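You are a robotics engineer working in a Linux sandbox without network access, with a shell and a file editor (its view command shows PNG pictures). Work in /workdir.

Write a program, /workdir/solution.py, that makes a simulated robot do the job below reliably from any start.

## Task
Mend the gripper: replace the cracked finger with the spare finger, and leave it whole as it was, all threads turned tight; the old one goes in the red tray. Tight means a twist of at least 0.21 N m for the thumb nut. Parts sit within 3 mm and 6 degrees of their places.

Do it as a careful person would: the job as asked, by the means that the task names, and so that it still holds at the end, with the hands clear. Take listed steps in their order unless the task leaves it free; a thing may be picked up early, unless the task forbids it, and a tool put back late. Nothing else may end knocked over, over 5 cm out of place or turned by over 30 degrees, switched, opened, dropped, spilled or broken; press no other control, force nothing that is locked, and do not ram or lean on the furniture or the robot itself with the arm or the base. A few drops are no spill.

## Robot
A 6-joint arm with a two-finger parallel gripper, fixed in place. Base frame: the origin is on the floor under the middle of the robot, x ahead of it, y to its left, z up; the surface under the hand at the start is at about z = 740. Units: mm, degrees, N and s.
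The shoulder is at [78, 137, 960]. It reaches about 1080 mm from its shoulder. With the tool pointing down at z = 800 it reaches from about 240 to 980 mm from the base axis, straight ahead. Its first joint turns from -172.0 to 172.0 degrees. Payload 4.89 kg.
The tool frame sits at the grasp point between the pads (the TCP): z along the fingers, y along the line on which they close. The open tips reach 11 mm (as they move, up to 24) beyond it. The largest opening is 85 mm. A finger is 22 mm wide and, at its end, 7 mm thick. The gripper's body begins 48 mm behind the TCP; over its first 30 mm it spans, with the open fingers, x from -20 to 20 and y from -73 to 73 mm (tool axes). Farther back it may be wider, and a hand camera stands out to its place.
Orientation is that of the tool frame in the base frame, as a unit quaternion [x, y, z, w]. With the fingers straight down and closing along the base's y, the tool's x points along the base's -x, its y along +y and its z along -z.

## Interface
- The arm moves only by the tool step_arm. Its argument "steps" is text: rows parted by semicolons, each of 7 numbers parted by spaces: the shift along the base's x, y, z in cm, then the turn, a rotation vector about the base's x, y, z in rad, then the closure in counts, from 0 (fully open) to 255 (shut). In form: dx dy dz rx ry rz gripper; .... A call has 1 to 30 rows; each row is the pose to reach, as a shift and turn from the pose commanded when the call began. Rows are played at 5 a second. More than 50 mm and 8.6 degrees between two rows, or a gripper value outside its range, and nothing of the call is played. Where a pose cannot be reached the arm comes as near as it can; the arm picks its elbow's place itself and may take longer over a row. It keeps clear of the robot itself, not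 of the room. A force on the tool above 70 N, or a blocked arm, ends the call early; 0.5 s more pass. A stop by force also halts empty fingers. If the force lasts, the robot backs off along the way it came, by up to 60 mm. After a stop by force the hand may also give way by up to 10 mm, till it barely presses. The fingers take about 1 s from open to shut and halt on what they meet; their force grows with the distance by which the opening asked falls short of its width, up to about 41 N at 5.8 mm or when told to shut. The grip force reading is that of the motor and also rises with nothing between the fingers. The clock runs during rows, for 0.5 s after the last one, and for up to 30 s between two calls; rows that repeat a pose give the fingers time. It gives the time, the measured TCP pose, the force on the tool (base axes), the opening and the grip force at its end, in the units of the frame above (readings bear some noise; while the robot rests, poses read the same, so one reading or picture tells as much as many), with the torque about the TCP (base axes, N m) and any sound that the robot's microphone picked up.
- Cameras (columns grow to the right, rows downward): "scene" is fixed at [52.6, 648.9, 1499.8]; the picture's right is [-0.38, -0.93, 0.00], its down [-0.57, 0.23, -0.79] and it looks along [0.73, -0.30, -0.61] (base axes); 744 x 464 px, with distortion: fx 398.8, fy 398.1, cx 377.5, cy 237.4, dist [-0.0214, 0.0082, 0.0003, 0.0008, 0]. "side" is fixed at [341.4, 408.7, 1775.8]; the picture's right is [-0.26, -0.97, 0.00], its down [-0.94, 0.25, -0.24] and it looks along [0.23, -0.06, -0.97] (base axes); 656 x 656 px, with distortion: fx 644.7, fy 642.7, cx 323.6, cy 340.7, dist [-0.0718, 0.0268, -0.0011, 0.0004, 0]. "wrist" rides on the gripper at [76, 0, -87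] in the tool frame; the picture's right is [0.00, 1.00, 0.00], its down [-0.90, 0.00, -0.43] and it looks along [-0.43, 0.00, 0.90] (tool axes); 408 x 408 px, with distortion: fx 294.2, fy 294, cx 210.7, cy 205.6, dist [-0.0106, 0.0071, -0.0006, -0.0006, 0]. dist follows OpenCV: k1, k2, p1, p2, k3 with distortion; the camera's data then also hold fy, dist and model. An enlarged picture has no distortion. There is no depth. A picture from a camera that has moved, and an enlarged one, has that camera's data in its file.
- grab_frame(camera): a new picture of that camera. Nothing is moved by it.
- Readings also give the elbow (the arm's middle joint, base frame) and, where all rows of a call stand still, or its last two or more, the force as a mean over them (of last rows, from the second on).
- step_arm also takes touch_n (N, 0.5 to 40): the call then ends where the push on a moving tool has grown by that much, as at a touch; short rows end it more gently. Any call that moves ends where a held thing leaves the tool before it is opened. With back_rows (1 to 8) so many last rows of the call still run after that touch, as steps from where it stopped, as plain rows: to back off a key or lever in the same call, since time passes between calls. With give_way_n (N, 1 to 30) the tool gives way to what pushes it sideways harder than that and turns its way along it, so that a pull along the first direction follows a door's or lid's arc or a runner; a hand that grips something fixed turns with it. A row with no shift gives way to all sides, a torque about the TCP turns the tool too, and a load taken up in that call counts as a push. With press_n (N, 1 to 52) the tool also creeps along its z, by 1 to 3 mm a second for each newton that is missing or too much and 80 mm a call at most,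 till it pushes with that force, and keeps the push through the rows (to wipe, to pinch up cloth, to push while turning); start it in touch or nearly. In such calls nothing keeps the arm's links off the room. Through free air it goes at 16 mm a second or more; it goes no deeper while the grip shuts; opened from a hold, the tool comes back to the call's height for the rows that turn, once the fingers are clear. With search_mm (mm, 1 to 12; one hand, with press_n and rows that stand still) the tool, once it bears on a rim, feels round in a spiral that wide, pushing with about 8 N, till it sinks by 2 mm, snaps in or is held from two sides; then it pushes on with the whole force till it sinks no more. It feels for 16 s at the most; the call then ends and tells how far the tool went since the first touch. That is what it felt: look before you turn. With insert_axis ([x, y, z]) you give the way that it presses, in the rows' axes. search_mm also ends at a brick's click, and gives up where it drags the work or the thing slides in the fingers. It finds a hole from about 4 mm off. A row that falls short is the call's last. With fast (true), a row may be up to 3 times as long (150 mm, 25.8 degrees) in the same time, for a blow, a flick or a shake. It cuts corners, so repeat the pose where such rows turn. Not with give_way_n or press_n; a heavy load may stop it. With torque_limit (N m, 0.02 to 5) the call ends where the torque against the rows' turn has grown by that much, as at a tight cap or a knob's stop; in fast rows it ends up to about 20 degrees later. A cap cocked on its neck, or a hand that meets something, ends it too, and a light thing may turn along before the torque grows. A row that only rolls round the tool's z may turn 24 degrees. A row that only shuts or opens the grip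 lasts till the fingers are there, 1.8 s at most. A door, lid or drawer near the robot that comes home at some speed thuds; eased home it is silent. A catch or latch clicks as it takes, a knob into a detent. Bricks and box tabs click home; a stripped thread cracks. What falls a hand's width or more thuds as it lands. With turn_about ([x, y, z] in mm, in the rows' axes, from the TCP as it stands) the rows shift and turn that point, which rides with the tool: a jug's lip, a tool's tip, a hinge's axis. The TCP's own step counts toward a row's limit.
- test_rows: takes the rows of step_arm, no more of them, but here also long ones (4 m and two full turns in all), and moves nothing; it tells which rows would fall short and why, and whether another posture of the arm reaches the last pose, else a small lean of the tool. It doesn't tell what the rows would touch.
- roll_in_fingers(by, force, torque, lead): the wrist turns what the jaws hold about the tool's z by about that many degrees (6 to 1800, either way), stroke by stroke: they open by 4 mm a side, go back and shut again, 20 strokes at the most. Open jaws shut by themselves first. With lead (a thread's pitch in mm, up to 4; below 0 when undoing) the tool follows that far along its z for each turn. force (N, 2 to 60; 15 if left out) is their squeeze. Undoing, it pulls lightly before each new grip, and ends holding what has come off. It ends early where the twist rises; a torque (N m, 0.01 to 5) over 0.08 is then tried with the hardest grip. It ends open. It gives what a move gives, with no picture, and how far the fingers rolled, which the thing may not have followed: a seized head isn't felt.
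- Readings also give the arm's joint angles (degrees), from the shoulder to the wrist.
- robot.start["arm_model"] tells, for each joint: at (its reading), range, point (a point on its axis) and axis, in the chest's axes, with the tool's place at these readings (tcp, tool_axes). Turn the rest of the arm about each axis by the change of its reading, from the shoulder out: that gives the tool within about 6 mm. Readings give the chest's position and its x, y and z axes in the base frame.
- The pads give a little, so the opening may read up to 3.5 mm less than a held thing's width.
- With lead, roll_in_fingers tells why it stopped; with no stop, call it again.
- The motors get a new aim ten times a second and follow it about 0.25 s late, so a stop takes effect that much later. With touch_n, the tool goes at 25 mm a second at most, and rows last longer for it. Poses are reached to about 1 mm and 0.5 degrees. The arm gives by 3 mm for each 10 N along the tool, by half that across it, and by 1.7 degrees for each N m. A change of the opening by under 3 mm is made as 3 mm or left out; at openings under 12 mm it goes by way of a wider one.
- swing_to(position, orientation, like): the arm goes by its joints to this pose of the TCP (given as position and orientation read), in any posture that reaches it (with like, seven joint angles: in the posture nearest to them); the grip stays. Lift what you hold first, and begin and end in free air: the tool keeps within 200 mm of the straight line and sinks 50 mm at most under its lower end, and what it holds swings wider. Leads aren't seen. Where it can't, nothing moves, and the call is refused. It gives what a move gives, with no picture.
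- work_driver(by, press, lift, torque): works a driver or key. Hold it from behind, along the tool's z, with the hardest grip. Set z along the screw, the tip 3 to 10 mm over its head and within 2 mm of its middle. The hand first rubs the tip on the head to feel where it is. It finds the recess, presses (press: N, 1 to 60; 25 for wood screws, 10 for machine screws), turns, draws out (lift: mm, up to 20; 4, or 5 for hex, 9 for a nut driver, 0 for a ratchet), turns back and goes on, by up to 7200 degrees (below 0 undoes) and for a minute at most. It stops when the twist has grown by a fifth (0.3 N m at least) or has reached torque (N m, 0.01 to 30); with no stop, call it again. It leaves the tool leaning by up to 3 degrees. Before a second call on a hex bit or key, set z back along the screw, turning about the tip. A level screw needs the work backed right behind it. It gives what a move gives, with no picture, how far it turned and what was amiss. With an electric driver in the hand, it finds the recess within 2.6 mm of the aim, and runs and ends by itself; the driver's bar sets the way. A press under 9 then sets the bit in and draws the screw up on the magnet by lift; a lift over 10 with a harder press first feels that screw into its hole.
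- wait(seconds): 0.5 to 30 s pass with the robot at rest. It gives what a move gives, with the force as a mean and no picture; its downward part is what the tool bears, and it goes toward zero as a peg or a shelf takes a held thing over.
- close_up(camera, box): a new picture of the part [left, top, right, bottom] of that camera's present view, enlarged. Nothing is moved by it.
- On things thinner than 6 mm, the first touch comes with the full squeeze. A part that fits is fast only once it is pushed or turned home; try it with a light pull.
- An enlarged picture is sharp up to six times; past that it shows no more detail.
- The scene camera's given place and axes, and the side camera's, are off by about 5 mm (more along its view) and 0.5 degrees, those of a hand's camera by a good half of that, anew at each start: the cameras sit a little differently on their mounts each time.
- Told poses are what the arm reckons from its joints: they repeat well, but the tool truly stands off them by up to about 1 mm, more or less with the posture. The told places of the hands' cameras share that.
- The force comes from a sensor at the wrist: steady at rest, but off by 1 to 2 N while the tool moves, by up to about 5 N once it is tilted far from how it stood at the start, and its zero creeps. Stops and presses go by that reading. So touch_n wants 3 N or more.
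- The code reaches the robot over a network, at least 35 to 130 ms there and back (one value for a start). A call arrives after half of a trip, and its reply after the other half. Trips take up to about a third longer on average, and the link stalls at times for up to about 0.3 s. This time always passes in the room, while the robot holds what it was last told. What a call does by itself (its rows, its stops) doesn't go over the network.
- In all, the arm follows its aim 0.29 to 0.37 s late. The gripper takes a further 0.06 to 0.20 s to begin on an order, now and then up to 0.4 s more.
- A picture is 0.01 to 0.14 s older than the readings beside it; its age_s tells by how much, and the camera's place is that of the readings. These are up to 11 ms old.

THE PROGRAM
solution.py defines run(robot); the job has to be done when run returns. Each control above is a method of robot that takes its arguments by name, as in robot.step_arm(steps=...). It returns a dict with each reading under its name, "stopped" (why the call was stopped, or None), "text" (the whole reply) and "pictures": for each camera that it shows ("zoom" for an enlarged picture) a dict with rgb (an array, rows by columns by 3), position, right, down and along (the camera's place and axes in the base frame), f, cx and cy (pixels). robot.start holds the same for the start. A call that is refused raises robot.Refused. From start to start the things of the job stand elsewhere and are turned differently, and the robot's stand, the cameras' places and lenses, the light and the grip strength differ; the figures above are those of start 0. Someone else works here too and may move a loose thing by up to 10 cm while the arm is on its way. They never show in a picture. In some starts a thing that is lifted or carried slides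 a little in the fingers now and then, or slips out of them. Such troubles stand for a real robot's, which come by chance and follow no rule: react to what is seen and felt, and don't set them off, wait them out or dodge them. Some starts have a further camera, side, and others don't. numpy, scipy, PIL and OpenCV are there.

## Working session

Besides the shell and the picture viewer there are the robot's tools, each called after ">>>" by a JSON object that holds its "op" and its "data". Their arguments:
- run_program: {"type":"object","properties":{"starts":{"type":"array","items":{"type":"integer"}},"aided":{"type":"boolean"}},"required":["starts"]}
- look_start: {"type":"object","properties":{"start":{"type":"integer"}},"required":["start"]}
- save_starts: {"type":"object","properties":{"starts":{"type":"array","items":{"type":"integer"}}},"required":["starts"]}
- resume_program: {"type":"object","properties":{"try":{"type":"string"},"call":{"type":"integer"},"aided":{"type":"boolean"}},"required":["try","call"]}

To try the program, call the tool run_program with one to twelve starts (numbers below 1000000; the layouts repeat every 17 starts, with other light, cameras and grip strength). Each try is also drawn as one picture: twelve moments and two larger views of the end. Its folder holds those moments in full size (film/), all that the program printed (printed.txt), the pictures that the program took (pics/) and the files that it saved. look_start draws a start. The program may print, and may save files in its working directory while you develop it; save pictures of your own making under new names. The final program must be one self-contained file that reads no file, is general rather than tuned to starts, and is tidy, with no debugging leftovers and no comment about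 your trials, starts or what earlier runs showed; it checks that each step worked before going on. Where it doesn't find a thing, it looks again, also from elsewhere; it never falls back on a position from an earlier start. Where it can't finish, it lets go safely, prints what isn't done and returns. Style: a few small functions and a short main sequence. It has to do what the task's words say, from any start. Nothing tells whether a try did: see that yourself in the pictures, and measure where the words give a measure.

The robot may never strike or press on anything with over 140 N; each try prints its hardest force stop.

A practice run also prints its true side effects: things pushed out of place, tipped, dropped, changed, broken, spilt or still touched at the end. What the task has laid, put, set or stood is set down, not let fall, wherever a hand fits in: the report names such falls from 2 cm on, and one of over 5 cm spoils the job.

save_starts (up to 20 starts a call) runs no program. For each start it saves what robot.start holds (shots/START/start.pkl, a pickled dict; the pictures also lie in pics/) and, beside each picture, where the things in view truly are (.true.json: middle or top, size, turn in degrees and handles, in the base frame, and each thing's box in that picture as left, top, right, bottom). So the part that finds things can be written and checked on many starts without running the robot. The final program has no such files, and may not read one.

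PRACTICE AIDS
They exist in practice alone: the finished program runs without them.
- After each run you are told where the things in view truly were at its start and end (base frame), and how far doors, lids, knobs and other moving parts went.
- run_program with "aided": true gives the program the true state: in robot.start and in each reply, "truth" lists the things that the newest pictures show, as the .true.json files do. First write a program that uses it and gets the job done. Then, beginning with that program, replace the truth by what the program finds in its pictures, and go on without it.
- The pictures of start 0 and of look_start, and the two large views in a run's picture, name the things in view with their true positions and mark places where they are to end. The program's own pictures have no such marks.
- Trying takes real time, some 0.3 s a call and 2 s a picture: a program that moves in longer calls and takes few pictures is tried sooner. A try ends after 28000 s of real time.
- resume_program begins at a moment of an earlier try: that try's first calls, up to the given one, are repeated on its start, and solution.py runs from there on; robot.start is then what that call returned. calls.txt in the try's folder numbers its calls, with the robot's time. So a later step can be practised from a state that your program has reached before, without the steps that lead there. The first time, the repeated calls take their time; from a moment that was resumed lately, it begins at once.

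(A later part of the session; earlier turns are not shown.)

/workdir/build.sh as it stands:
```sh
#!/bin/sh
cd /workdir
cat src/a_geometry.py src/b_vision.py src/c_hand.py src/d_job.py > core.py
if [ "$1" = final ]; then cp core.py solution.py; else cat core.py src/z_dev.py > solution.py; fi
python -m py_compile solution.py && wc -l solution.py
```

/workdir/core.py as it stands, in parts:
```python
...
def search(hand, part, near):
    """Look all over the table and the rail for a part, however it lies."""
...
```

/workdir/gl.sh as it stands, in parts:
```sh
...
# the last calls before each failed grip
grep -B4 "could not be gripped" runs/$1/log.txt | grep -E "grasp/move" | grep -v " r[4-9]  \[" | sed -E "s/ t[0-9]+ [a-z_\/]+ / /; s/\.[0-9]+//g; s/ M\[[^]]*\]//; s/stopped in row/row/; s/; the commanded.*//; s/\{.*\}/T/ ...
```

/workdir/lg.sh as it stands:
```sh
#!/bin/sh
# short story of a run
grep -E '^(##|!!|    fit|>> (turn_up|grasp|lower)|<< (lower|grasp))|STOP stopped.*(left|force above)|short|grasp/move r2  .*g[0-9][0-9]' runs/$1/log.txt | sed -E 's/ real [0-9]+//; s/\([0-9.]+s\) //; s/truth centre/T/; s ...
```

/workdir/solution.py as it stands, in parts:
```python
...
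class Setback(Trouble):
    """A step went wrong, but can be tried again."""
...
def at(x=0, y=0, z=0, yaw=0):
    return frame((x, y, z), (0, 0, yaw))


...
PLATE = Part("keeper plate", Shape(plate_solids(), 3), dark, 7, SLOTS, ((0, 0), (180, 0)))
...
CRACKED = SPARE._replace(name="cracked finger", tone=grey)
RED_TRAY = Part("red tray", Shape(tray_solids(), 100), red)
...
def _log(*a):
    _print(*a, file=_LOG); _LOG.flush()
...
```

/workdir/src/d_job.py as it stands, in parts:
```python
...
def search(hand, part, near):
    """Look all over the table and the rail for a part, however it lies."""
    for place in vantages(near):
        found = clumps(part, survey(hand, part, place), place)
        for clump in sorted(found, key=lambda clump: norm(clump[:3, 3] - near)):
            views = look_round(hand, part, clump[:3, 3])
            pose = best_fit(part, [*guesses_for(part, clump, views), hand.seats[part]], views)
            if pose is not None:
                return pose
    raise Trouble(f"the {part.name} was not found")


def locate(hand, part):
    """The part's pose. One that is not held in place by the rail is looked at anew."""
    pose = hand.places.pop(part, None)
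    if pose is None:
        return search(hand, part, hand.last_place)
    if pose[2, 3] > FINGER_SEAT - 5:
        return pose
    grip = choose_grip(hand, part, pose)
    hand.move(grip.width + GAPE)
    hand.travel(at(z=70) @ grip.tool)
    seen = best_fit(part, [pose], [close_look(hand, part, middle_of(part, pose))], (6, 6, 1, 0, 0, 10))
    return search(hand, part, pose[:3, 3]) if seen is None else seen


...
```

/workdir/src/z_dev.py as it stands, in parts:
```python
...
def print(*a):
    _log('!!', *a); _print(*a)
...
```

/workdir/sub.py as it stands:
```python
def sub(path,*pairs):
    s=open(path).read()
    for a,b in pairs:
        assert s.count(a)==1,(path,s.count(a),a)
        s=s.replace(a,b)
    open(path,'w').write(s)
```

>>> {"op": "run_program", "data": {"starts": [102,103,104,105,106,107,108,109,110,111,112,113]}}

```text
start 102: the program ran to its end; ended at 998 s after 374 calls; force stops 0; side effects: none; picture: runs/029_start102/film.png
truly, at the start (base frame, mm): blue finger middle [640.0, 480.0, 820.0], turned -90.0 degrees; blue finger middle [640.0, 415.0, 820.0], turned -90.0 degrees; blue finger middle [640.0, 350.0, 820.0], turned -90.0 degrees; spare finger middle [589.0, 42.0, 772.0], turned -125.0 degrees; blue finger middle [640.0, 220.0, 820.0], turned -90.0 degrees; keeper plate middle [640.0, 350.0, 809.0], turned -90.0 degrees; thumb nut middle [640.0, 528.0, 815.0], turned -90.0 degrees; thumb nut middle [640.0, 172.0, 815.0], turned -90.0 degrees; cracked finger middle [640.0, 285.0, 820.0], turned -90.0 degrees; red tray top [636.0, 627.0, 744.0], turned -152.0 degrees; green tray middle [589.0, 42.0, 750.0], turned -125.0 degrees; leaflet middle [831.0, 328.0, 873.0], turned -90.0 degrees
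truly, at the end (base frame, mm): blue finger middle [640.0, 480.0, 820.0], turned -90.0 degrees; blue finger middle [640.0, 415.0, 820.0], turned -90.0 degrees; blue finger middle [640.0, 350.0, 820.0], turned -90.0 degrees; spare finger middle [640.0, 285.0, 820.0], turned -90.0 degrees; blue finger middle [640.0, 220.0, 820.0], turned -90.0 degrees; keeper plate middle [640.0, 350.0, 809.0], turned -90.0 degrees; thumb nut middle [640.0, 528.0, 815.0], turned -87.0 degrees; thumb nut middle [640.0, 172.0, 815.0], turned -90.0 degrees; cracked finger middle [637.0, 628.0, 772.0], turned -92.0 degrees; red tray top [636.0, 627.0, 744.0], turned -152.0 degrees; green tray middle [589.0, 42.0, 750.0], turned -125.0 degrees; leaflet middle [831.0, 328.0, 873.0], turned -90.0 degrees
The gripper is mended.
calls 374 sim 997.8 real 1130

start 103: the program ran to its end; ended at 1020 s after 375 calls; force stops 0; side effects: none; picture: runs/029_start103/film.png
truly, at the start (base frame, mm): blue finger middle [740.0, 80.0, 820.0], turned -90.0 degrees; blue finger middle [740.0, 15.0, 820.0], turned -90.0 degrees; blue finger middle [740.0, -50.0, 820.0], turned -90.0 degrees; spare finger middle [781.0, -385.0, 772.0], turned -78.0 degrees; blue finger middle [740.0, -180.0, 820.0], turned -90.0 degrees; keeper plate middle [740.0, -50.0, 809.0], turned -90.0 degrees; thumb nut middle [740.0, 128.0, 815.0], turned -90.0 degrees; thumb nut middle [740.0, -228.0, 815.0], turned -90.0 degrees; cracked finger middle [740.0, -115.0, 820.0], turned -90.0 degrees; red tray top [716.0, 159.0, 744.0], turned 146.0 degrees; green tray middle [781.0, -385.0, 750.0], turned -78.0 degrees
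truly, at the end (base frame, mm): blue finger middle [740.0, 80.0, 820.0], turned -90.0 degrees; blue finger middle [740.0, 15.0, 820.0], turned -90.0 degrees; blue finger middle [740.0, -50.0, 820.0], turned -90.0 degrees; spare finger middle [740.0, -115.0, 820.0], turned -90.0 degrees; blue finger middle [740.0, -180.0, 820.0], turned -90.0 degrees; keeper plate middle [740.0, -51.0, 809.0], turned -90.0 degrees; thumb nut middle [740.0, 128.0, 815.0], turned -91.0 degrees; thumb nut middle [740.0, -228.0, 815.0], turned -91.0 degrees; cracked finger middle [701.0, 178.0, 772.0], turned -34.0 degrees; red tray top [716.0, 159.0, 744.0], turned 146.0 degrees; green tray middle [781.0, -385.0, 750.0], turned -78.0 degrees; leaflet middle [930.0, -60.0, 873.0], turned -87.0 degrees
The gripper is mended.
calls 375 sim 1020.4 real 1166

start 104: the program ran to its end; ended at 976 s after 365 calls; force stops 0; side effects: none; picture: runs/029_start104/film.png
truly, at the start (base frame, mm): blue finger middle [640.0, 430.0, 820.0], turned -90.0 degrees; blue finger middle [640.0, 365.0, 820.0], turned -90.0 degrees; blue finger middle [640.0, 300.0, 820.0], turned -90.0 degrees; spare finger middle [538.0, 41.0, 772.0], turned -111.0 degrees; blue finger middle [640.0, 170.0, 820.0], turned -90.0 degrees; keeper plate middle [640.0, 300.0, 809.0], turned -90.0 degrees; thumb nut middle [640.0, 478.0, 815.0], turned -90.0 degrees; thumb nut middle [640.0, 122.0, 815.0], turned -90.0 degrees; cracked finger middle [640.0, 235.0, 820.0], turned -90.0 degrees; red tray top [672.0, 547.0, 744.0], turned -106.0 degrees; green tray middle [538.0, 41.0, 750.0], turned -111.0 degrees
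truly, at the end (base frame, mm): blue finger middle [640.0, 430.0, 820.0], turned -90.0 degrees; blue finger middle [640.0, 365.0, 820.0], turned -90.0 degrees; blue finger middle [640.0, 300.0, 820.0], turned -90.0 degrees; spare finger middle [640.0, 235.0, 820.0], turned -90.0 degrees; blue finger middle [640.0, 170.0, 820.0], turned -90.0 degrees; keeper plate middle [641.0, 300.0, 809.0], turned -90.0 degrees; thumb nut middle [640.0, 478.0, 815.0], turned 21.0 degrees; thumb nut middle [640.0, 122.0, 815.0], turned -87.0 degrees; cracked finger middle [671.0, 547.0, 772.0], turned -75.0 degrees; red tray top [672.0, 547.0, 744.0], turned -106.0 degrees; green tray middle [538.0, 41.0, 750.0], turned -111.0 degrees; leaflet middle [908.0, 313.0, 873.0], turned -80.0 degrees
The gripper is mended.
calls 365 sim 976.3 real 1146

start 105: the program ran to its end; ended at 988 s after 369 calls; force stops 0; side effects: none; picture: runs/029_start105/film.png
truly, at the start (base frame, mm): blue finger middle [640.0, 580.0, 820.0], turned -90.0 degrees; blue finger middle [640.0, 515.0, 820.0], turned -90.0 degrees; blue finger middle [640.0, 450.0, 820.0], turned -90.0 degrees; spare finger middle [569.0, 235.0, 772.0], turned -98.0 degrees; blue finger middle [640.0, 320.0, 820.0], turned -90.0 degrees; keeper plate middle [640.0, 450.0, 809.0], turned -90.0 degrees; thumb nut middle [640.0, 628.0, 815.0], turned -90.0 degrees; thumb nut middle [640.0, 272.0, 815.0], turned -90.0 degrees; cracked finger middle [640.0, 385.0, 820.0], turned -90.0 degrees; red tray top [610.0, 722.0, 744.0], turned 86.0 degrees; green tray middle [569.0, 235.0, 750.0], turned -98.0 degrees
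truly, at the end (base frame, mm): blue finger middle [640.0, 580.0, 820.0], turned -90.0 degrees; blue finger middle [640.0, 515.0, 820.0], turned -90.0 degrees; blue finger middle [640.0, 450.0, 820.0], turned -90.0 degrees; spare finger middle [640.0, 385.0, 820.0], turned -90.0 degrees; blue finger middle [640.0, 320.0, 820.0], turned -90.0 degrees; keeper plate middle [640.0, 451.0, 809.0], turned -90.0 degrees; thumb nut middle [640.0, 628.0, 815.0], turned -91.0 degrees; thumb nut middle [640.0, 272.0, 815.0], turned -88.0 degrees; cracked finger middle [610.0, 722.0, 772.0], turned -94.0 degrees; red tray top [610.0, 722.0, 744.0], turned 87.0 degrees; green tray middle [569.0, 235.0, 750.0], turned -98.0 degrees; leaflet middle [857.0, 457.0, 873.0], turned -96.0 degrees
The gripper is mended.
calls 369 sim 988.1 real 1104

start 106: the program ran to its end; ended at 963 s after 370 calls; force stops 0; side effects: none; picture: runs/029_start106/film.png
truly, at the start (base frame, mm): blue finger middle [640.0, 480.0, 820.0], turned -90.0 degrees; blue finger middle [640.0, 415.0, 820.0], turned -90.0 degrees; blue finger middle [640.0, 350.0, 820.0], turned -90.0 degrees; spare finger middle [750.0, 72.0, 772.0], turned -123.0 degrees; blue finger middle [640.0, 220.0, 820.0], turned -90.0 degrees; keeper plate middle [640.0, 350.0, 809.0], turned -90.0 degrees; thumb nut middle [640.0, 528.0, 815.0], turned -90.0 degrees; thumb nut middle [640.0, 172.0, 815.0], turned -90.0 degrees; cracked finger middle [640.0, 285.0, 820.0], turned -90.0 degrees; red tray top [545.0, 543.0, 744.0], turned 94.0 degrees; green tray middle [750.0, 72.0, 750.0], turned -123.0 degrees
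truly, at the end (base frame, mm): blue finger middle [640.0, 480.0, 820.0], turned -90.0 degrees; blue finger middle [640.0, 415.0, 820.0], turned -90.0 degrees; blue finger middle [640.0, 350.0, 820.0], turned -90.0 degrees; spare finger middle [640.0, 285.0, 820.0], turned -90.0 degrees; blue finger middle [640.0, 220.0, 820.0], turned -90.0 degrees; keeper plate middle [640.0, 351.0, 809.0], turned -90.0 degrees; thumb nut middle [640.0, 528.0, 815.0], turned -95.0 degrees; thumb nut middle [640.0, 172.0, 815.0], turned -88.0 degrees; cracked finger middle [545.0, 544.0, 772.0], turned -86.0 degrees; red tray top [545.0, 543.0, 744.0], turned 94.0 degrees; green tray middle [750.0, 72.0, 750.0], turned -123.0 degrees; leaflet middle [866.0, 441.0, 873.0], turned -90.0 degrees
The gripper is mended.
calls 370 sim 962.9 real 1149

start 107: the program ran to its end; ended at 1198 s after 461 calls; force stops 0; side effects: none; picture: runs/029_start107/film.png
truly, at the start (base frame, mm): blue finger middle [740.0, 530.0, 820.0], turned -90.0 degrees; blue finger middle [740.0, 465.0, 820.0], turned -90.0 degrees; blue finger middle [740.0, 400.0, 820.0], turned -90.0 degrees; spare finger middle [666.0, 113.0, 772.0], turned -85.0 degrees; blue finger middle [740.0, 270.0, 820.0], turned -90.0 degrees; keeper plate middle [740.0, 400.0, 809.0], turned -90.0 degrees; thumb nut middle [740.0, 578.0, 815.0], turned -90.0 degrees; thumb nut middle [740.0, 222.0, 815.0], turned -90.0 degrees; cracked finger middle [740.0, 335.0, 820.0], turned -90.0 degrees; red tray top [765.0, 635.0, 744.0], turned 156.0 degrees
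truly, at the end (base frame, mm): blue finger middle [740.0, 530.0, 820.0], turned -90.0 degrees; blue finger middle [740.0, 465.0, 820.0], turned -90.0 degrees; blue finger middle [740.0, 400.0, 820.0], turned -90.0 degrees; spare finger middle [740.0, 335.0, 820.0], turned -90.0 degrees; blue finger middle [740.0, 270.0, 820.0], turned -90.0 degrees; keeper plate middle [740.0, 400.0, 809.0], turned -90.0 degrees; thumb nut middle [740.0, 578.0, 815.0], turned -91.0 degrees; thumb nut middle [740.0, 222.0, 815.0], turned -91.0 degrees; cracked finger middle [760.0, 641.0, 772.0], turned 63.0 degrees; red tray top [765.0, 635.0, 744.0], turned 156.0 degrees; green tray middle [666.0, 113.0, 750.0], turned -85.0 degrees; leaflet middle [1004.0, 413.0, 873.0], turned -81.0 degrees
Setback: the spare finger did not get to its place.
Setback: the left thumb nut could not be gripped.
The gripper is mended.
calls 461 sim 1198.0 real 1346

start 108: the program ran to its end; ended at 979 s after 374 calls; force stops 0; side effects: none; picture: runs/029_start108/film.png
truly, at the start (base frame, mm): blue finger middle [640.0, 530.0, 820.0], turned -90.0 degrees; blue finger middle [640.0, 465.0, 820.0], turned -90.0 degrees; blue finger middle [640.0, 400.0, 820.0], turned -90.0 degrees; spare finger middle [539.0, 232.0, 772.0], turned -111.0 degrees; blue finger middle [640.0, 270.0, 820.0], turned -90.0 degrees; keeper plate middle [640.0, 400.0, 809.0], turned -90.0 degrees; thumb nut middle [640.0, 578.0, 815.0], turned -90.0 degrees; thumb nut middle [640.0, 222.0, 815.0], turned -90.0 degrees; cracked finger middle [640.0, 335.0, 820.0], turned -90.0 degrees; red tray top [663.0, 656.0, 744.0], turned 75.0 degrees; green tray middle [539.0, 232.0, 750.0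], turned -111.0 degrees; leaflet middle [879.0, 425.0, 873.0], turned -94.0 degrees
truly, at the end (base frame, mm): blue finger middle [640.0, 530.0, 820.0], turned -90.0 degrees; blue finger middle [640.0, 465.0, 820.0], turned -90.0 degrees; blue finger middle [640.0, 400.0, 820.0], turned -90.0 degrees; spare finger middle [640.0, 335.0, 820.0], turned -90.0 degrees; blue finger middle [640.0, 270.0, 820.0], turned -90.0 degrees; keeper plate middle [640.0, 401.0, 809.0], turned -90.0 degrees; thumb nut middle [640.0, 578.0, 815.0], turned -91.0 degrees; thumb nut middle [640.0, 222.0, 815.0], turned -87.0 degrees; cracked finger middle [664.0, 656.0, 772.0], turned -74.0 degrees; red tray top [663.0, 656.0, 744.0], turned 75.0 degrees; green tray middle [539.0, 232.0, 750.0], turned -111.0 degrees; leaflet middle [879.0, 425.0, 873.0], turned -94.0 degrees
The gripper is mended.
calls 374 sim 979.4 real 1140

start 109: the program ran to its end; ended at 990 s after 366 calls; force stops 0; side effects: none; picture: runs/029_start109/film.png
truly, at the start (base frame, mm): blue finger middle [690.0, 580.0, 820.0], turned -90.0 degrees; blue finger middle [690.0, 515.0, 820.0], turned -90.0 degrees; blue finger middle [690.0, 450.0, 820.0], turned -90.0 degrees; spare finger middle [737.0, 142.0, 772.0], turned -119.0 degrees; blue finger middle [690.0, 320.0, 820.0], turned -90.0 degrees; keeper plate middle [690.0, 450.0, 809.0], turned -90.0 degrees; thumb nut middle [690.0, 628.0, 815.0], turned -90.0 degrees; thumb nut middle [690.0, 272.0, 815.0], turned -90.0 degrees; cracked finger middle [690.0, 385.0, 820.0], turned -90.0 degrees; red tray top [587.0, 605.0, 744.0], turned -38.0 degrees; red tray middle [587.0, 605.0, 750.0], turned -38.0 degrees
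truly, at the end (base frame, mm): blue finger middle [690.0, 580.0, 820.0], turned -90.0 degrees; blue finger middle [690.0, 515.0, 820.0], turned -90.0 degrees; blue finger middle [690.0, 450.0, 820.0], turned -90.0 degrees; spare finger middle [690.0, 385.0, 820.0], turned -90.0 degrees; blue finger middle [690.0, 320.0, 820.0], turned -90.0 degrees; keeper plate middle [690.0, 450.0, 809.0], turned -90.0 degrees; thumb nut middle [690.0, 628.0, 815.0], turned 19.0 degrees; thumb nut middle [690.0, 272.0, 815.0], turned -90.0 degrees; cracked finger middle [587.0, 606.0, 772.0], turned -98.0 degrees; red tray top [587.0, 605.0, 744.0], turned -38.0 degrees; green tray middle [737.0, 142.0, 750.0], turned -119.0 degrees; leaflet middle [948.0, 490.0, 873.0], turned -90.0 degrees; red tray middle [587.0, 605.0, 750.0], turned -38.0 degrees
The gripper is mended.
calls 366 sim 989.5 real 1185

start 110: the program ran to its end; ended at 1216 s after 451 calls; force stops 0; side effects: none; picture: runs/029_start110/film.png
truly, at the start (base frame, mm): blue finger middle [792.0, -467.0, 820.0], turned -135.0 degrees; blue finger middle [746.0, -513.0, 820.0], turned -135.0 degrees; blue finger middle [700.0, -559.0, 820.0], turned -135.0 degrees; spare finger middle [529.0, -767.0, 772.0], turned -109.0 degrees; blue finger middle [608.0, -651.0, 820.0], turned -135.0 degrees; keeper plate middle [700.0, -559.0, 809.0], turned -135.0 degrees; thumb nut middle [826.0, -433.0, 815.0], turned -135.0 degrees; thumb nut middle [574.0, -684.0, 815.0], turned -135.0 degrees; cracked finger middle [654.0, -605.0, 820.0], turned -135.0 degrees; red tray top [847.0, -406.0, 744.0], turned 63.0 degrees
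truly, at the end (base frame, mm): blue finger middle [792.0, -467.0, 820.0], turned -135.0 degrees; blue finger middle [746.0, -513.0, 820.0], turned -135.0 degrees; blue finger middle [700.0, -559.0, 820.0], turned -135.0 degrees; spare finger middle [654.0, -604.0, 820.0], turned -135.0 degrees; blue finger middle [608.0, -651.0, 820.0], turned -135.0 degrees; keeper plate middle [700.0, -559.0, 809.0], turned -135.0 degrees; thumb nut middle [826.0, -433.0, 815.0], turned -65.0 degrees; thumb nut middle [574.0, -684.0, 815.0], turned -120.0 degrees; cracked finger middle [858.0, -385.0, 772.0], turned -117.0 degrees; red tray top [848.0, -406.0, 744.0], turned 63.0 degrees; green tray middle [529.0, -767.0, 750.0], turned -109.0 degrees; leaflet middle [871.0, -719.0, 873.0], turned -141.0 degrees
Setback: the left thumb nut did not get to its place.
Setback: the right thumb nut could not be gripped.
The gripper is mended.
calls 451 sim 1215.4 real 1304

start 111: the program ran to its end; ended at 1009 s after 379 calls; force stops 0; side effects: none; picture: runs/029_start111/film.png
truly, at the start (base frame, mm): blue finger middle [740.0, 480.0, 820.0], turned -90.0 degrees; blue finger middle [740.0, 415.0, 820.0], turned -90.0 degrees; blue finger middle [740.0, 350.0, 820.0], turned -90.0 degrees; spare finger middle [632.0, 45.0, 772.0], turned -84.0 degrees; blue finger middle [740.0, 220.0, 820.0], turned -90.0 degrees; keeper plate middle [740.0, 350.0, 809.0], turned -90.0 degrees; thumb nut middle [740.0, 528.0, 815.0], turned -90.0 degrees; thumb nut middle [740.0, 172.0, 815.0], turned -90.0 degrees; cracked finger middle [740.0, 285.0, 820.0], turned -90.0 degrees; red tray top [752.0, 564.0, 744.0], turned 124.0 degrees
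truly, at the end (base frame, mm): blue finger middle [740.0, 480.0, 820.0], turned -90.0 degrees; blue finger middle [740.0, 415.0, 820.0], turned -90.0 degrees; blue finger middle [740.0, 351.0, 820.0], turned -90.0 degrees; spare finger middle [740.0, 285.0, 820.0], turned -90.0 degrees; blue finger middle [740.0, 220.0, 820.0], turned -90.0 degrees; keeper plate middle [740.0, 351.0, 809.0], turned -90.0 degrees; thumb nut middle [740.0, 528.0, 815.0], turned 25.0 degrees; thumb nut middle [740.0, 172.0, 815.0], turned -91.0 degrees; cracked finger middle [750.0, 582.0, 772.0], turned 94.0 degrees; red tray top [752.0, 564.0, 744.0], turned 124.0 degrees; green tray middle [632.0, 45.0, 750.0], turned -84.0 degrees; leaflet middle [1020.0, 329.0, 873.0], turned -90.0 degrees
The gripper is mended.
calls 379 sim 1009.2 real 1220

start 112: the program ran to its end; ended at 1344 s after 507 calls; force stops 0; side effects: none; picture: runs/029_start112/film.png
truly, at the start (base frame, mm): blue finger middle [690.0, 430.0, 820.0], turned -90.0 degrees; blue finger middle [690.0, 365.0, 820.0], turned -90.0 degrees; blue finger middle [690.0, 300.0, 820.0], turned -90.0 degrees; spare finger middle [665.0, 7.0, 772.0], turned -126.0 degrees; blue finger middle [690.0, 170.0, 820.0], turned -90.0 degrees; keeper plate middle [690.0, 300.0, 809.0], turned -90.0 degrees; thumb nut middle [690.0, 478.0, 815.0], turned -90.0 degrees; thumb nut middle [690.0, 122.0, 815.0], turned -90.0 degrees; cracked finger middle [690.0, 235.0, 820.0], turned -90.0 degrees; red tray top [678.0, 525.0, 744.0], turned 37.0 degrees
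truly, at the end (base frame, mm): blue finger middle [690.0, 430.0, 820.0], turned -90.0 degrees; blue finger middle [690.0, 365.0, 820.0], turned -90.0 degrees; blue finger middle [690.0, 300.0, 820.0], turned -90.0 degrees; spare finger middle [690.0, 235.0, 820.0], turned -90.0 degrees; blue finger middle [690.0, 170.0, 820.0], turned -90.0 degrees; keeper plate middle [691.0, 301.0, 809.0], turned -90.0 degrees; thumb nut middle [690.0, 478.0, 815.0], turned 23.0 degrees; thumb nut middle [690.0, 122.0, 815.0], turned -9.0 degrees; cracked finger middle [673.0, 532.0, 772.0], turned 97.0 degrees; red tray top [678.0, 525.0, 744.0], turned 37.0 degrees; green tray middle [665.0, 7.0, 750.0], turned -126.0 degrees; leaflet middle [898.0, 239.0, 873.0], turned -84.0 degrees
Setback: the right thumb nut did not get to its place.
Setback: the right thumb nut did not get to its place.
The gripper is mended.
calls 507 sim 1343.9 real 1486

start 113: the program ran to its end; ended at 1063 s after 395 calls; force stops 0; side effects: none; picture: runs/029_start113/film.png
truly, at the start (base frame, mm): blue finger middle [640.0, 380.0, 820.0], turned -90.0 degrees; blue finger middle [640.0, 315.0, 820.0], turned -90.0 degrees; blue finger middle [640.0, 250.0, 820.0], turned -90.0 degrees; spare finger middle [770.0, -58.0, 772.0], turned -61.0 degrees; blue finger middle [640.0, 120.0, 820.0], turned -90.0 degrees; keeper plate middle [640.0, 250.0, 809.0], turned -90.0 degrees; thumb nut middle [640.0, 428.0, 815.0], turned -90.0 degrees; thumb nut middle [640.0, 72.0, 815.0], turned -90.0 degrees; cracked finger middle [640.0, 185.0, 820.0], turned -90.0 degrees; red tray top [602.0, 467.0, 744.0], turned 67.0 degrees; leaflet middle [858.0, 322.0, 873.0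], turned -91.0 degrees; green tray middle [770.0, -58.0, 750.0], turned -61.0 degrees
truly, at the end (base frame, mm): blue finger middle [640.0, 380.0, 820.0], turned -90.0 degrees; blue finger middle [640.0, 315.0, 820.0], turned -90.0 degrees; blue finger middle [640.0, 250.0, 820.0], turned -90.0 degrees; spare finger middle [640.0, 185.0, 820.0], turned -90.0 degrees; blue finger middle [640.0, 120.0, 820.0], turned -90.0 degrees; keeper plate middle [639.0, 250.0, 809.0], turned -90.0 degrees; thumb nut middle [640.0, 428.0, 815.0], turned -91.0 degrees; thumb nut middle [640.0, 72.0, 815.0], turned 123.0 degrees; cracked finger middle [587.0, 473.0, 772.0], turned -23.0 degrees; red tray top [602.0, 467.0, 744.0], turned 67.0 degrees; green tray middle [770.0, -58.0, 750.0], turned -61.0 degrees; leaflet middle [858.0, 322.0, 873.0], turned -91.0 degrees
Setback: the right thumb nut did not get to its place.
The gripper is mended.
calls 395 sim 1063.0 real 1206
```

```bash
cd /workdir && cat > chk.py <<'E'
import re,glob,sys
for d in sorted(glob.glob('runs/%03d_start*'%int(sys.argv[1]))):
    L=open(d+'/log.txt').read().split('\n'); out=[]; n=0
    for i,l in enumerate(L):
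        if l.startswith('>> run_down'): n=0
        if 'torque_limit' in l: n+=1
        if l.startswith('<< tighten True'):
            m=re.search(r'M\[([^]]*)\]',L[i-1])[1].split(',')[2]; j=i
            while not L[j].startswith('>> tighten'): j-=1
            z=re.search(r'M\[([^]]*)\]',L[j+1])[1].split(',')[2]
            out.append('%d strokes %.2f'%(n,float(m)-float(z)))
    F=max((max(abs(float(x)) for x in re.search(r' F\[([^]]*)\]',l)[1].split(',')),l.split()[2].split('/')[-2]) for l in L if ' F[' in l)
    snd=sorted({s for l in L for s in re.findall(r'(?:thud|click|crack\b|cracks)',l.split('] g')[-1] if ' F[' in l else '')})
    seat=[re.search(r'\[(.*?) \|',L[i-1])[1].split()[2] for i,l in enumerate(L) if l.startswith('<< is_seated') and 'nut' in L[i-1]]
    print(d[5:],out,'nut z',seat,'Fmax',F,snd)
E
python chk.py 29
```

```text
029_start102 ['19 strokes 0.39', '19 strokes 0.41'] nut z ['65.93', '65.80'] Fmax (8.8, 'unscrew') []
029_start103 ['19 strokes 0.40', '19 strokes 0.42'] nut z ['65.86', '66.08'] Fmax (7.4, 'unscrew') []
029_start104 ['19 strokes 0.50', '19 strokes 0.37'] nut z ['65.86', '66.10'] Fmax (7.8, 'unscrew') []
029_start105 ['19 strokes 0.45', '19 strokes 0.37'] nut z ['66.02', '65.88'] Fmax (8.2, 'unscrew') []
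029_start106 ['19 strokes 0.44', '19 strokes 0.39'] nut z ['66.00', '65.86'] Fmax (9.2, 'unscrew') []
029_start107 ['19 strokes 0.41', '19 strokes 0.36'] nut z ['65.74', '65.72'] Fmax (27.3, 'align') []
029_start108 ['19 strokes 0.43', '19 strokes 0.44'] nut z ['65.95', '65.92'] Fmax (9.0, 'unscrew') []
029_start109 ['19 strokes 0.37', '19 strokes 0.38'] nut z ['65.85', '66.09'] Fmax (6.2, 'unscrew') []
029_start110 ['19 strokes 0.41', '19 strokes 0.42'] nut z ['65.92', '65.87'] Fmax (7.5, 'unscrew') []
029_start111 ['19 strokes 0.39', '19 strokes 0.49'] nut z ['65.73', '65.84'] Fmax (7.7, 'unscrew') []
029_start112 ['19 strokes 0.41', '19 strokes 0.39'] nut z ['65.79', '65.86'] Fmax (8.2, 'unscrew') []
029_start113 ['19 strokes 0.42', '19 strokes 0.41'] nut z ['65.75', '65.92'] Fmax (8.0, 'unscrew') []
```

```bash
cd /workdir && grep -n -B8 -A10 "27.3" runs/029_start107/log.txt | sed -E "s/ t([0-9]+) / \1 /; s/ M\[[^]]*\]//; s/stopped in row/row/; s/: the force.*//; s/\{'touch_n': ([0-9]+)\}/T\1/; s/([0-9]\.[0-9])[0-9]/\1/g" | cut -c1-200; for s in 107 110 112 113; do echo == $s; ./lg.sh 029_start$s | grep -A7 "^!! Setback" | grep -v "^<< grasp\|^>> lower\|^<< lower" | cut -c1-150 | head -14; done
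```

```text
138-112 368 fetch/grasp/move r12 T8 [-0.3 0.4 86.0 | yaw -179.8 zx -0.3 zy -0.0] F[0.1, -0.2, 1.0] w61.2 g0  
139-113 369 fetch/grasp/move r2  [-0.2 0.3 86.0 | yaw -179.8 zx 0.2 zy -0.2] F[-0.3, -0.6, 0.1] w48.0 g41  
140-<< grasp [0.0 0.0 24.1 | yaw 0.0 zx 0.0 zy 0.0]
141-114 377 set_down/carry/move r26  [-0.4 -259.4 52.4 | yaw -179.8 zx -0.2 zy -0.2] F[0.5, -0.3, -2.8] w48.0 g41  
142->> lower ['[0.0 -260.0 0.0 | yaw 180.0 zx 0.0 zy 0.0]', ''] real 421
143-115 378 lower/align/move r2  [0.2 -260.1 51.5 | yaw -179.8 zx 0.0 zy 0.2] F[0.4, -0.2, -2.3] w48.0 g41  
144-116 379 lower/align/move r2  [0.0 -259.9 52.5 | yaw 179.7 zx 0.2 zy -0.4] F[-0.1, -0.8, -2.3] w48.0 g40  
145-117 382 set_down/lower/move r15 T5 [-0.0 -259.9 29.0 | yaw 179.7 zx 0.2 zy -0.4] F[0.8, -0.3, -2.1] w48.0 g41 STOP row 12
146:<< lower 4.82703068556357
147-118 384 set_down/release/move r6  [0.0 -260.2 74.1 | yaw 179.7 zx 0.2 zy -0.4] F[-0.6, -0.2, -0.5] w63.1 g0  
148-<< take_off None
149->> discard ['cracked finger'] real 429
150->> find_tray [] real 429
151-119 386 find_tray/survey/move r1  [0.0 -260.2 74.2 | yaw 179.7 zx 0.2 zy -0.4] F[-0.4, -0.2, -0.5] w84.5 g0  
152:120 391 look_round/travel/move r24  [-245.9 -99.3 251.1 | yaw 27.3 zx 1.1 zy -1.4] F[0.3, -0.8, -0.9] w84.5 g0  
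153-121 394 look_round/travel/move r13  [-290.0 -0.2 270.0 | yaw 2.7 zx 14.6 zy -19.0] F[-1.3, -0.1, 0.3] w84.5 g0  
154-122 grab_frame survey/look_round/look
155-123 400 look_round/travel/move r25  [-230.0 -59.9 269.8 | yaw 89.7 zx 3.3 zy -4.0] F[-0.1, -0.1, -0.2] w84.5 g0  
156-124 grab_frame survey/look_round/look
157-125 406 look_round/travel/move r27  [-169.8 -0.9 269.6 | yaw -179.8 zx 3.2 zy -5.1] F[0.0, 0.2, -0.9] w84.5 g0  
158-126 grab_frame survey/look_round/look
159-<< find_tray ('[-235.2 25.2 0.0 | yaw 65.5 zx 0.0 zy 0.0]', [])
160->> tray_place ['[-235.2 25.2 0.0 | yaw 65.5 zx 0.0 zy 0.0]'] real 451
161-<< tray_place [-238.5 18.0 4.0 | yaw -24.4 zx 0.0 zy 0.0]
162->> grasp ['cracked finger', '[65.0 0.0 52.0 | yaw 180.0 zx 0.0 zy 0.0]', '[65.0 0.0 90.0 | yaw -0.0 zx 0.0 zy 0.0]', ''] real 454
--
200-<< grasp [0.0 -0.0 38.0 | yaw 0.0 zx -0.0 zy -0.0]
201-155 495 insert/carry/move r25  [64.4 -1.2 116.2 | yaw -179.8 zx 0.0 zy 0.8] F[-4.4, -0.5, 9.4] w22.1 g43  
202->> allow_for_slide [] real 553
203-156 close_up allow_for_slide/close_look/look
204-    fit spare finger None tilt -1 agree [0.1] (0.9s) 
205-<< allow_for_slide [0.0 -0.0 38.0 | yaw 0.0 zx -0.0 zy -0.0]
206->> lower ['[65.0 0.0 52.0 | yaw 180.0 zx 0.0 zy 0.0]', ''] real 555
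207-157 496 lower/align/move r2  [64.5 -1.9 115.9 | yaw -179.8 zx -0.0 zy 0.4] F[-11.9, -0.5, 19.8] w22.1 g44  
208:158 498 lower/align/move r2  [65.1 -0.2 114.8 | yaw 179.8 zx 0.2 zy 0.7] F[-15.0, 0.6, 27.3] w22.1 g44  
209-159 499 insert/lower/move r12 T9 [65.1 -0.9 110.1 | yaw 179.8 zx 0.1 zy 0.9] F[-5.2, -0.1, 7.9] w16.8 g36 STOP row 3
210-<< lower 20.10000000000136
211-160 500 insert/carry/move r3  [65.6 0.8 107.8 | yaw 179.8 zx 0.0 zy -0.4] F[-0.1, -0.1, -1.2] w3.6 g0  
212-!! Setback: the spare finger did not get to its place.
213->> find_parking [] real 563
214-161 502 find_parking/survey/move r1  [65.6 0.8 107.8 | yaw 179.8 zx -0.0 zy -0.4] F[0.2, -0.3, -1.0] w84.5 g0  
215-162 508 look_round/travel/move r23  [-38.3 -176.6 246.6 | yaw 31.4 zx -0.0 zy 0.3] F[-0.3, -1.3, -0.4] w84.5 g0  
216-163 510 look_round/travel/move r8  [-59.7 -198.7 267.4 | yaw 0.1 zx 0.0 zy 0.0] F[0.7, 0.3, -0.4] w84.5 g0  
217-164 grab_frame survey/look_round/look
218-165 514 look_round/travel/move r16  [0.2 -259.3 267.4 | yaw 89.9 zx -0.4 zy 0.1] F[0.9, -0.9, -0.1] w84.5 g0  
--
376->> allow_for_slide [] real 827
377-275 grab_frame allow_for_slide/close_look/look
378-    fit keeper plate [-0.0 0.1 119.9 | yaw 179.5 zx 0.1 zy 0.2] tilt 0 agree [0.8] (0.9s) 
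379-<< allow_for_slide [0.0 0.0 24.1 | yaw 0.0 zx 0.0 zy -0.0]
380->> lower ['[0.0 0.0 62.0 | yaw 180.0 zx 0.0 zy 0.0]', ''] real 829
381-276 759 lower/align/move r2  [-0.2 0.0 145.2 | yaw -179.8 zx -0.1 zy -0.3] F[1.0, 0.1, -2.3] w48.0 g41  
382-277 760 lower/align/move r2  [-0.2 0.1 145.5 | yaw -179.8 zx 0.0 zy 0.2] F[0.5, 0.3, -3.1] w48.0 g41  
383-278 766 insert/lower/move r27 T9 [-0.1 0.3 86.5 | yaw -179.8 zx 0.0 zy 0.0] F[-0.8, -0.7, 0.4] w48.0 g42 STOP row 27
384:<< lower 0.327030685563608
385-279 769 put_on/release/move r6  [0.2 -0.1 131.0 | yaw -179.8 zx 0.0 zy 0.0] F[0.0, -0.7, -1.4] w63.1 g0  
386->> is_seated ['keeper plate'] real 842
387-280 773 look_round/travel/move r20  [0.3 -0.0 149.9 | yaw 31.2 zx 0.1 zy -0.0] F[-0.1, -0.3, -0.5] w63.1 g0  
388-281 775 look_round/travel/move r7  [0.3 0.0 149.9 | yaw 0.0 zx 0.0 zy -0.0] F[-0.1, -0.4, -0.5] w63.1 g0  
389-282 grab_frame look_round/close_look/look
390-283 778 look_round/travel/move r9  [0.3 -0.0 150.1 | yaw 89.9 zx 0.2 zy 0.1] F[0.0, 0.1, -0.5] w63.1 g0  
391-284 grab_frame look_round/close_look/look
392-285 780 look_round/travel/move r9  [0.4 -0.1 149.5 | yaw 179.8 zx 0.0 zy 0.3] F[0.6, -0.7, 0.0] w63.1 g0  
393-286 grab_frame look_round/close_look/look
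394-    fit keeper plate [-0.6 0.5 61.3 | yaw -179.9 zx 0.1 zy -0.0] tilt 0 agree [0.8 0.8 0.7] (0.7s) 
== 107
!! Setback: the finger did not get to its place.
 fit finger [52.9 -106.9 13.9 | yaw 40.5 zx 40.1 zy -48.8] tilt 98 [0.7 0.8 0.8] 
>> turn_up ['finger', '[52.9 -106.9 13.9 | yaw 40.5 zx 40.1 zy -48.8]', 'plain True w34 [73.9 -131.4 28.0 | yaw 130.5 zx 18.9 zy -22.3]']
>> grasp ['finger', '[52.9 -106.9 13.9 | yaw 40.5 zx 40.1 zy -48.8]', '[73.9 -131.4 28.0 | yaw -49.4 zx -18.9 zy 22.3]', '']
189 t569 turn_up/grasp/move r2 [74.0 -130.9 28.5 | yaw 130.8 zx 19.0 zy -22.2] w34.1 g41 
--
!! Setback: the nut could not be gripped.
 fit nut [-47.5 -139.4 -0.1 | yaw -124.6 zx -0.0 zy -0.1] tilt 0 [0.9 0.9 0.9] 
>> grasp ['nut', '[-47.5 -139.4 -0.1 | yaw 175.3 zx -0.0 zy -0.1]', '[-47.5 -139.5 26.2 | yaw -4.6 zx 0.0 zy 0.1]', '']
325 t867 fetch/grasp/move r2 [-47.7 -139.9 26.9 | yaw 175.4 zx -0.2 zy -0.0] w27.6 g38 
 fit nut [-177.0 -0.5 93.3 | yaw 179.8 zx 0.0 zy 0.2] tilt 0 [0.9] 
== 110
!! Setback: the nut did not get to its place.
 fit nut None tilt -1 [0.0 0.0 0.0] 
 fit nut [-173.3 -80.2 -0.2 | yaw 160.0 zx -0.2 zy -0.5] tilt 1 [0.9 0.9 0.6] 
>> grasp ['nut', '[-173.3 -80.2 -0.2 | yaw -49.9 zx -0.2 zy -0.5]', '[-173.4 -80.4 26.1 | yaw 130.0 zx 0.2 zy 0.5]', '']
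295 t825 fetch/grasp/move r2 [-173.3 -79.8 25.8 | yaw -50.0 zx -0.1 zy -0.4] w29.6 g35 
 fit nut [-177.5 0.8 95.3 | yaw 0.0 zx 0.0 zy 0.3] tilt 0 [0.9] 
--
!! Setback: the nut could not be gripped.
 fit nut [59.1 -163.5 0.0 | yaw 45.6 zx -0.3 zy -0.1] tilt 0 [0.9 0.9 0.8 ] 
>> grasp ['nut', '[59.1 -163.5 0.0 | yaw -14.3 zx -0.3 zy -0.1]', '[58.9 -163.6 26.3 | yaw 165.6 zx 0.3 zy 0.1]', '']
392 t1062 fetch/grasp/move r2 [59.6 -164.4 25.5 | yaw -14.7 zx -0.3 zy 0.1] w29.6 g37 
 fit nut [178.3 -0.4 93.3 | yaw -0.3 zx -0.2 zy 0.5] tilt 1 [0.8] 
== 112
!! Setback: the nut did not get to its place.
 fit nut [159.5 -168.1 17.2 | yaw -52.6 zx -0.0 zy 0.1] tilt 180 [0.8 0.9 0.8] 
>> turn_up ['nut', '[159.5 -168.1 17.2 | yaw -52.6 zx -0.0 zy 0.1]', 'plain True w30 [165.0 -168.1 27.9 | yaw 180.0 zx 30.0 zy -0.0]']
>> grasp ['nut', '[159.5 -168.1 17.2 | yaw -52.6 zx -0.0 zy 0.1]', '[169.0 -168.1 27.9 | yaw -0.0 zx -30.0 zy 0.0]', '']
330 t898 turn_up/grasp/move r2 [169.5 -168.3 28.2 | yaw -179.9 zx 30.1 zy -0.1] w29.1 g30 
--
!! Setback: the nut did not get to its place.
 fit nut [177.4 -123.6 5.9 | yaw -104.9 zx -2.3 zy -47.0] tilt 47 [0.9 0.9 0.8] 
>> turn_up ['nut', '[177.4 -123.6 5.9 | yaw -104.9 zx -2.3 zy -47.0]', 'plain True w30 [176.6 -137.9 27.9 | yaw 86.7 zx -1.6 zy -29.9]']
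>> grasp ['nut', '[177.4 -123.6 5.9 | yaw -104.9 zx -2.3 zy -47.0]', '[176.5 -140.2 29.9 | yaw -93.2 zx 1.6 zy 29.9]', '']
414 t1116 turn_up/grasp/move r2 [176.3 -139.8 29.7 | yaw 86.6 zx -2.1 zy -29.5] w27.6 g32 
== 113
!! Setback: the nut did not get to its place.
 fit nut [137.9 -72.7 -0.5 | yaw -17.8 zx -0.0 zy -0.2] tilt 0 [0.9 0.9 0.9] 
>> grasp ['nut', '[137.9 -72.7 -0.5 | yaw 132.1 zx -0.0 zy -0.2]', '[137.9 -72.8 25.8 | yaw -47.8 zx 0.0 zy 0.2]', '']
336 t911 fetch/grasp/move r2 [138.6 -72.8 25.1 | yaw 132.2 zx 0.1 zy -0.0] w29.7 g29 
 fit nut [177.5 -0.1 99.8 | yaw 179.8 zx -0.1 zy -0.0] tilt 0 [0.8] 
```

```bash
cd /workdir && sed -n '190,201p' runs/029_start107/log.txt | sed -E "s/ t([0-9]+) / \1 /; s/stopped in row/row/; s/\{'touch_n': ([0-9]+)\}/T\1/; s/([0-9]\.[0-9])[0-9]/\1/g" | cut -c1-220; for s in 107 110; do grep -B9 "could not be gripped" runs/029_start$s/log.txt | grep -E "fit|grasp/move" | sed -E "s/ t([0-9]+) / \1 /; s/ M\[[^]]*\]//; s/([0-9]\.[0-9])[0-9]/\1/g" | cut -c1-170; done; python - <<'E'
import cv2,numpy as np
cv2.imwrite('v/a.png',np.hstack([cv2.imread('runs/029_start107/x_%03d.png'%n) for n in (149,156,164)]))
E
```

```text
147 475 locate/travel/move r23  [286.9 -73.7 112.0 | yaw -174.7 zx -0.0 zy 0.0] F[0.0, 0.7, -0.8] M[-0.1, 0.0, -0.0] w26.9 g0  
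148 close_up locate/close_look/look
    fit spare finger [286.7 -73.7 3.9 | yaw 5.4 zx -0.0 zy 0.0] tilt 0 agree [0.8] (0.2s) 
>> grasp ['spare finger', '[286.7 -73.7 3.9 | yaw -174.6 zx -0.0 zy 0.0]', '[286.6 -73.7 41.9 | yaw 5.4 zx 0.0 zy -0.0]', ''] real 528
149 476 fetch/grasp/move r1  [287.0 -73.7 112.1 | yaw -174.7 zx -0.0 zy 0.0] F[-0.2, 0.9, -0.4] M[-0.1, -0.0, -0.0] w26.9 g0  
150 478 grasp/travel/move r6  [286.9 -74.0 149.6 | yaw -174.7 zx -0.0 zy 0.0] F[0.4, 0.1, 0.4] M[-0.0, 0.0, -0.0] w26.9 g0  
151 479 grasp/align/move r2  [286.0 -73.3 149.8 | yaw -174.7 zx -0.0 zy 0.0] F[-0.5, 0.1, -0.5] M[-0.0, -0.0, -0.0] w26.9 g0  
152 480 grasp/align/move r2  [286.9 -73.9 150.7 | yaw -174.7 zx -0.0 zy 0.0] F[-0.4, 0.5, -0.3] M[-0.0, -0.0, -0.0] w26.9 g0  
153 485 fetch/grasp/move r19 T8 [286.5 -73.7 42.1 | yaw -174.7 zx -0.0 zy 0.0] F[-0.5, -0.4, -0.1] M[0.0, -0.0, -0.0] w26.9 g0  
154 487 fetch/grasp/move r2  [286.5 -73.7 42.2 | yaw -174.1 zx -0.0 zy -0.0] F[-0.8, -0.2, 0.3] M[0.0, -0.1, -0.0] w13.9 g40  
<< grasp [0.0 -0.0 38.0 | yaw 0.0 zx -0.0 zy -0.0]
155 495 insert/carry/move r25  [64.4 -1.2 116.2 | yaw -179.8 zx 0.0 zy 0.8] F[-4.4, -0.5, 9.4] M[0.1, 0.4, -0.0] w22.1 g43  
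    fit left thumb nut [-108.9 -165.4 -0.1 | yaw -179.2 zx 0.0 zy 0.0] tilt 0 agree [0.9] (0.1s) 
290 787 fetch/grasp/move r1  [-109.6 -166.4 96.2 | yaw 179.7 zx 0.0 zy 0.3] F[0.6, 0.3, -1.3] w42.5 g0  
294 797 fetch/grasp/move r22 {'touch_n': 8} [-109.5 -165.5 26.4 | yaw -179.0 zx -0.1 zy -0.3] F[0.5, -0.2, -0.1] w42.5 g0  
295 798 fetch/grasp/move r2  [-109.5 -165.5 26.4 | yaw -179.0 zx -0.1 zy -0.3] F[0.4, -0.9, 0.0] w19.2 g0  
296 800 fetch/grasp/move r6  [-109.4 -165.4 71.1 | yaw -179.0 zx -0.1 zy -0.3] F[-0.4, 0.2, 0.4] w42.5 g0  
    fit right thumb nut [110.1 -165.6 -0.0 | yaw 1.0 zx 0.0 zy 0.0] tilt 0 agree [0.8] (0.1s) 
357 980 fetch/grasp/move r1  [109.6 -165.8 96.3 | yaw 0.4 zx -0.1 zy 0.0] F[0.9, 0.1, 0.4] w42.4 g0  
361 990 fetch/grasp/move r22 {'touch_n': 8} [110.5 -165.8 27.0 | yaw 0.9 zx -0.0 zy 0.2] F[0.7, 0.5, 0.2] w42.4 g0  
362 992 fetch/grasp/move r2  [110.5 -166.0 26.8 | yaw 0.9 zx 0.3 zy -0.3] F[0.4, -0.1, 0.2] w19.2 g0  
363 994 fetch/grasp/move r5  [110.4 -166.1 71.7 | yaw 0.9 zx 0.3 zy -0.4] F[0.3, -0.3, 0.1] w42.4 g0  [ WARN:0@0.021] global loadsave.cpp:275 findDecoder imread_('runs/029_start107/x_149.png'): can't open/read file: check file path/integrity
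Traceback (most recent call last):
  File "<stdin>", line 2, in <module>
ValueError: all the input arrays must have same number of dimensions, but the array at index 0 has 1 dimension(s) and the array at index 1 has 3 dimension(s)
```

```bash
cd /workdir && python - <<'E'
import cv2,numpy as np
cv2.imwrite('v/a.png',np.hstack([cv2.imread('runs/029_start107/x_%03d.png'%n) for n in (148,156,164)]))
E
```

```text
(no output)
```

View /workdir/v/a.png

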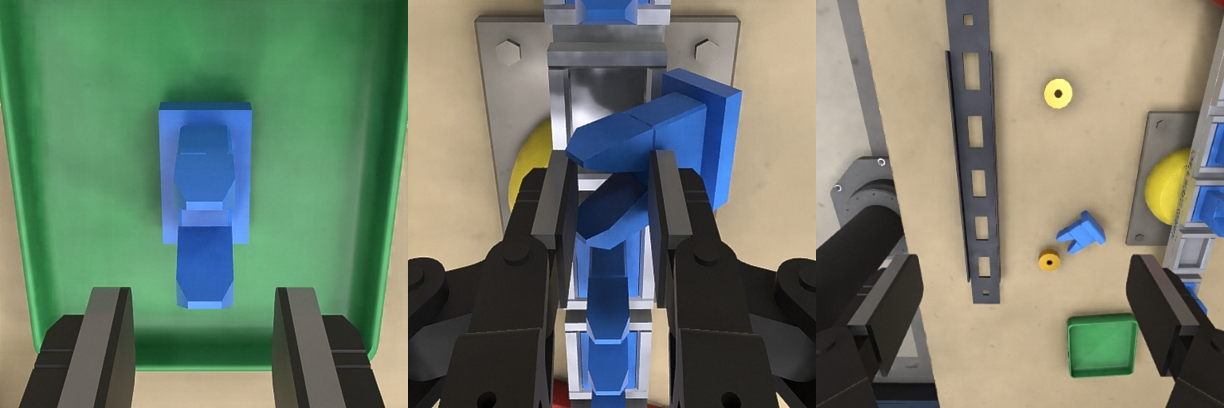

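```bash
cd /workdir && grep -A2 ">> allow_for_slide" runs/02[3-9]*/log.txt | grep "fit " | sed -E 's/runs\///; s/\/log.txt-  +fit//; s/(left|right) //' | awk '{for(i=1;i<=NF;i++) if($i=="agree") a=$(i+1); gsub(/[\[\]]/,"",a); print $2, ($4=="None"?"None":"ok"), a, $1}' | sort -k1,1 -k3,3n | awk '{c[$1]++; if($2=="None"||$3<0.68) print} END{for(k in c) print k,c[k]}' | tr '\n' ';'; grep -A3 ">> allow_for_slide" runs/029*/log.txt | grep "<< allow" | sed -E 's/runs\///; s/\/log.txt-<< allow_for_slide//; s/\|.*//' | grep -v -E " (38.00|24.1.|26.[0-9]+|25.[0-9]+) $" | tr '\n' ';'; grep -h "<< lower" runs/029*/log.txt | awk '{printf "%.1f\n",$3}' | sort -n | uniq -c | awk '{printf "%s:%s ",$2,$1}'
```

```text
keeper None 0.23 024_start12;keeper None 0.26 024_start12;keeper None 0.28 024_start12;keeper None 0.3 024_start12;keeper None 0.31 024_start12;keeper None 0.37 024_start12;keeper ok 0.55 024_start12;keeper ok 0.55 024_start12;keeper ok 0.55 024_start12;keeper ok 0.56 024_start12;keeper ok 0.57 024_start12;keeper ok 0.57 024_start12;keeper ok 0.58 024_start12;keeper ok 0.59 024_start12;keeper ok 0.59 024_start12;keeper ok 0.59 024_start12;keeper ok 0.6 024_start12;keeper ok 0.61 024_start12;keeper ok 0.61 024_start12;keeper ok 0.64 024_start12;keeper ok 0.65 029_start111;spare None 0.15 029_start107;thumb 43;cracked 11;spare 14;keeper 55;029_start102 [0.00 -0.00 42.76 ;029_start102 [0.00 -0.00 42.76 ;029_start102 [0.00 0.00 30.08 ;029_start103 [-0.00 -0.00 39.87 ;029_start107 [-0.00 0.00 39.68 ;029_start111 [0.00 0.00 27.01 ;029_start112 [0.00 0.00 40.70 ;-2.4:1 -2.1:1 -1.9:1 -1.3:1 -1.2:1 -1.1:3 -1.0:1 -0.9:2 -0.8:1 -0.6:1 -0.5:3 -0.4:8 -0.3:2 -0.2:7 -0.1:3 -0.0:2 0.0:4 0.1:8 0.2:8 0.3:6 0.4:6 0.5:5 0.6:4 0.7:6 0.8:3 0.9:1 1.0:1 1.1:1 1.2:1 1.4:1 1.9:1 2.2:1 4.4:1 4.8:1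 5.0:1 6.4:1 6.6:1 7.8:1 8.1:1 8.8:1 9.0:1 10.4:1 11.3:1 20.1:1 
```

```bash
cd /workdir && python - <<'E'
from sub import sub
sub('src/d_job.py',('''    if pose is not None:
        slide = (inv(tool) @ pose - hand.held)[:3, 3]
        hand.held = at(*slide * (abs(slide) > (3, 3, 1.5))) @ hand.held
''','''    if pose is None:
        raise Setback(f"the {part.name} has shifted in the fingers")
    slide = (inv(tool) @ pose - hand.held)[:3, 3]
    hand.held = at(*slide * (abs(slide) > (3, 3, 1.5))) @ hand.held
'''))
E
cat > x_move.py <<'E'


# ---- development only: act on stale places, as if things had been moved after the last look
_DONE = set(); _RNG = []
def _shift(lo, hi):
    if not _RNG: _RNG.append(np.random.default_rng(int(abs(_H[0].origin[:2, 3]).sum() * 1000)))
    a, r = _RNG[0].uniform(0, 2 * np.pi), _RNG[0].uniform(lo, hi)
    return r * np.cos(a), r * np.sin(a)
_locate0, _tray_place0 = locate, tray_place
def locate(hand, part):
    pose = _locate0(hand, part)
    if pose[2, 3] < 20 and part not in _DONE and part is not CRACKED:
        _DONE.add(part); x, y = _shift(8, 30)
        if part is PLATE: x, y = _shift(50, 100)[0], _shift(0, 9)[0]
        _log('## STALE', part.name, round(x), round(y)); pose = at(x, y) @ pose
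    return pose
def tray_place(hand, tray):
    if RED_TRAY not in _DONE:
        _DONE.add(RED_TRAY); x, y = _shift(40, 80); y = -abs(y); _log('## STALE tray', round(x), round(y))
        tray = at(x, y) @ tray; hand.places[RED_TRAY] = tray
    return _tray_place0(hand, tray)
E
./build.sh && cat x_move.py >> solution.py && python smoke.py 2>&1 | tail -2
```

```text
1244 solution.py
>> search ['spare finger', ''] real 3;>> take_off ['left thumb nut'] real 8;>> take_off ['right thumb nut'] real 10;>> take_off ['keeper plate'] real 11;>> discard ['cracked finger'] real 13;>> tray_place ['[-225.36 -74.58 0.00 | y;>> put_on ['spare finger'] real 23;>> put_on ['keeper plate'] real 27;>> screw_on ['left thumb nut'] real 31;>> tighten ['[-178.00 0.00 100.80 | yaw ;>> screw_on ['right thumb nut'] real 33;>> tighten ['[178.00 0.00 100.80 | yaw 1;The gripper is mended.
calls 227 sim 0.0 real 35
```

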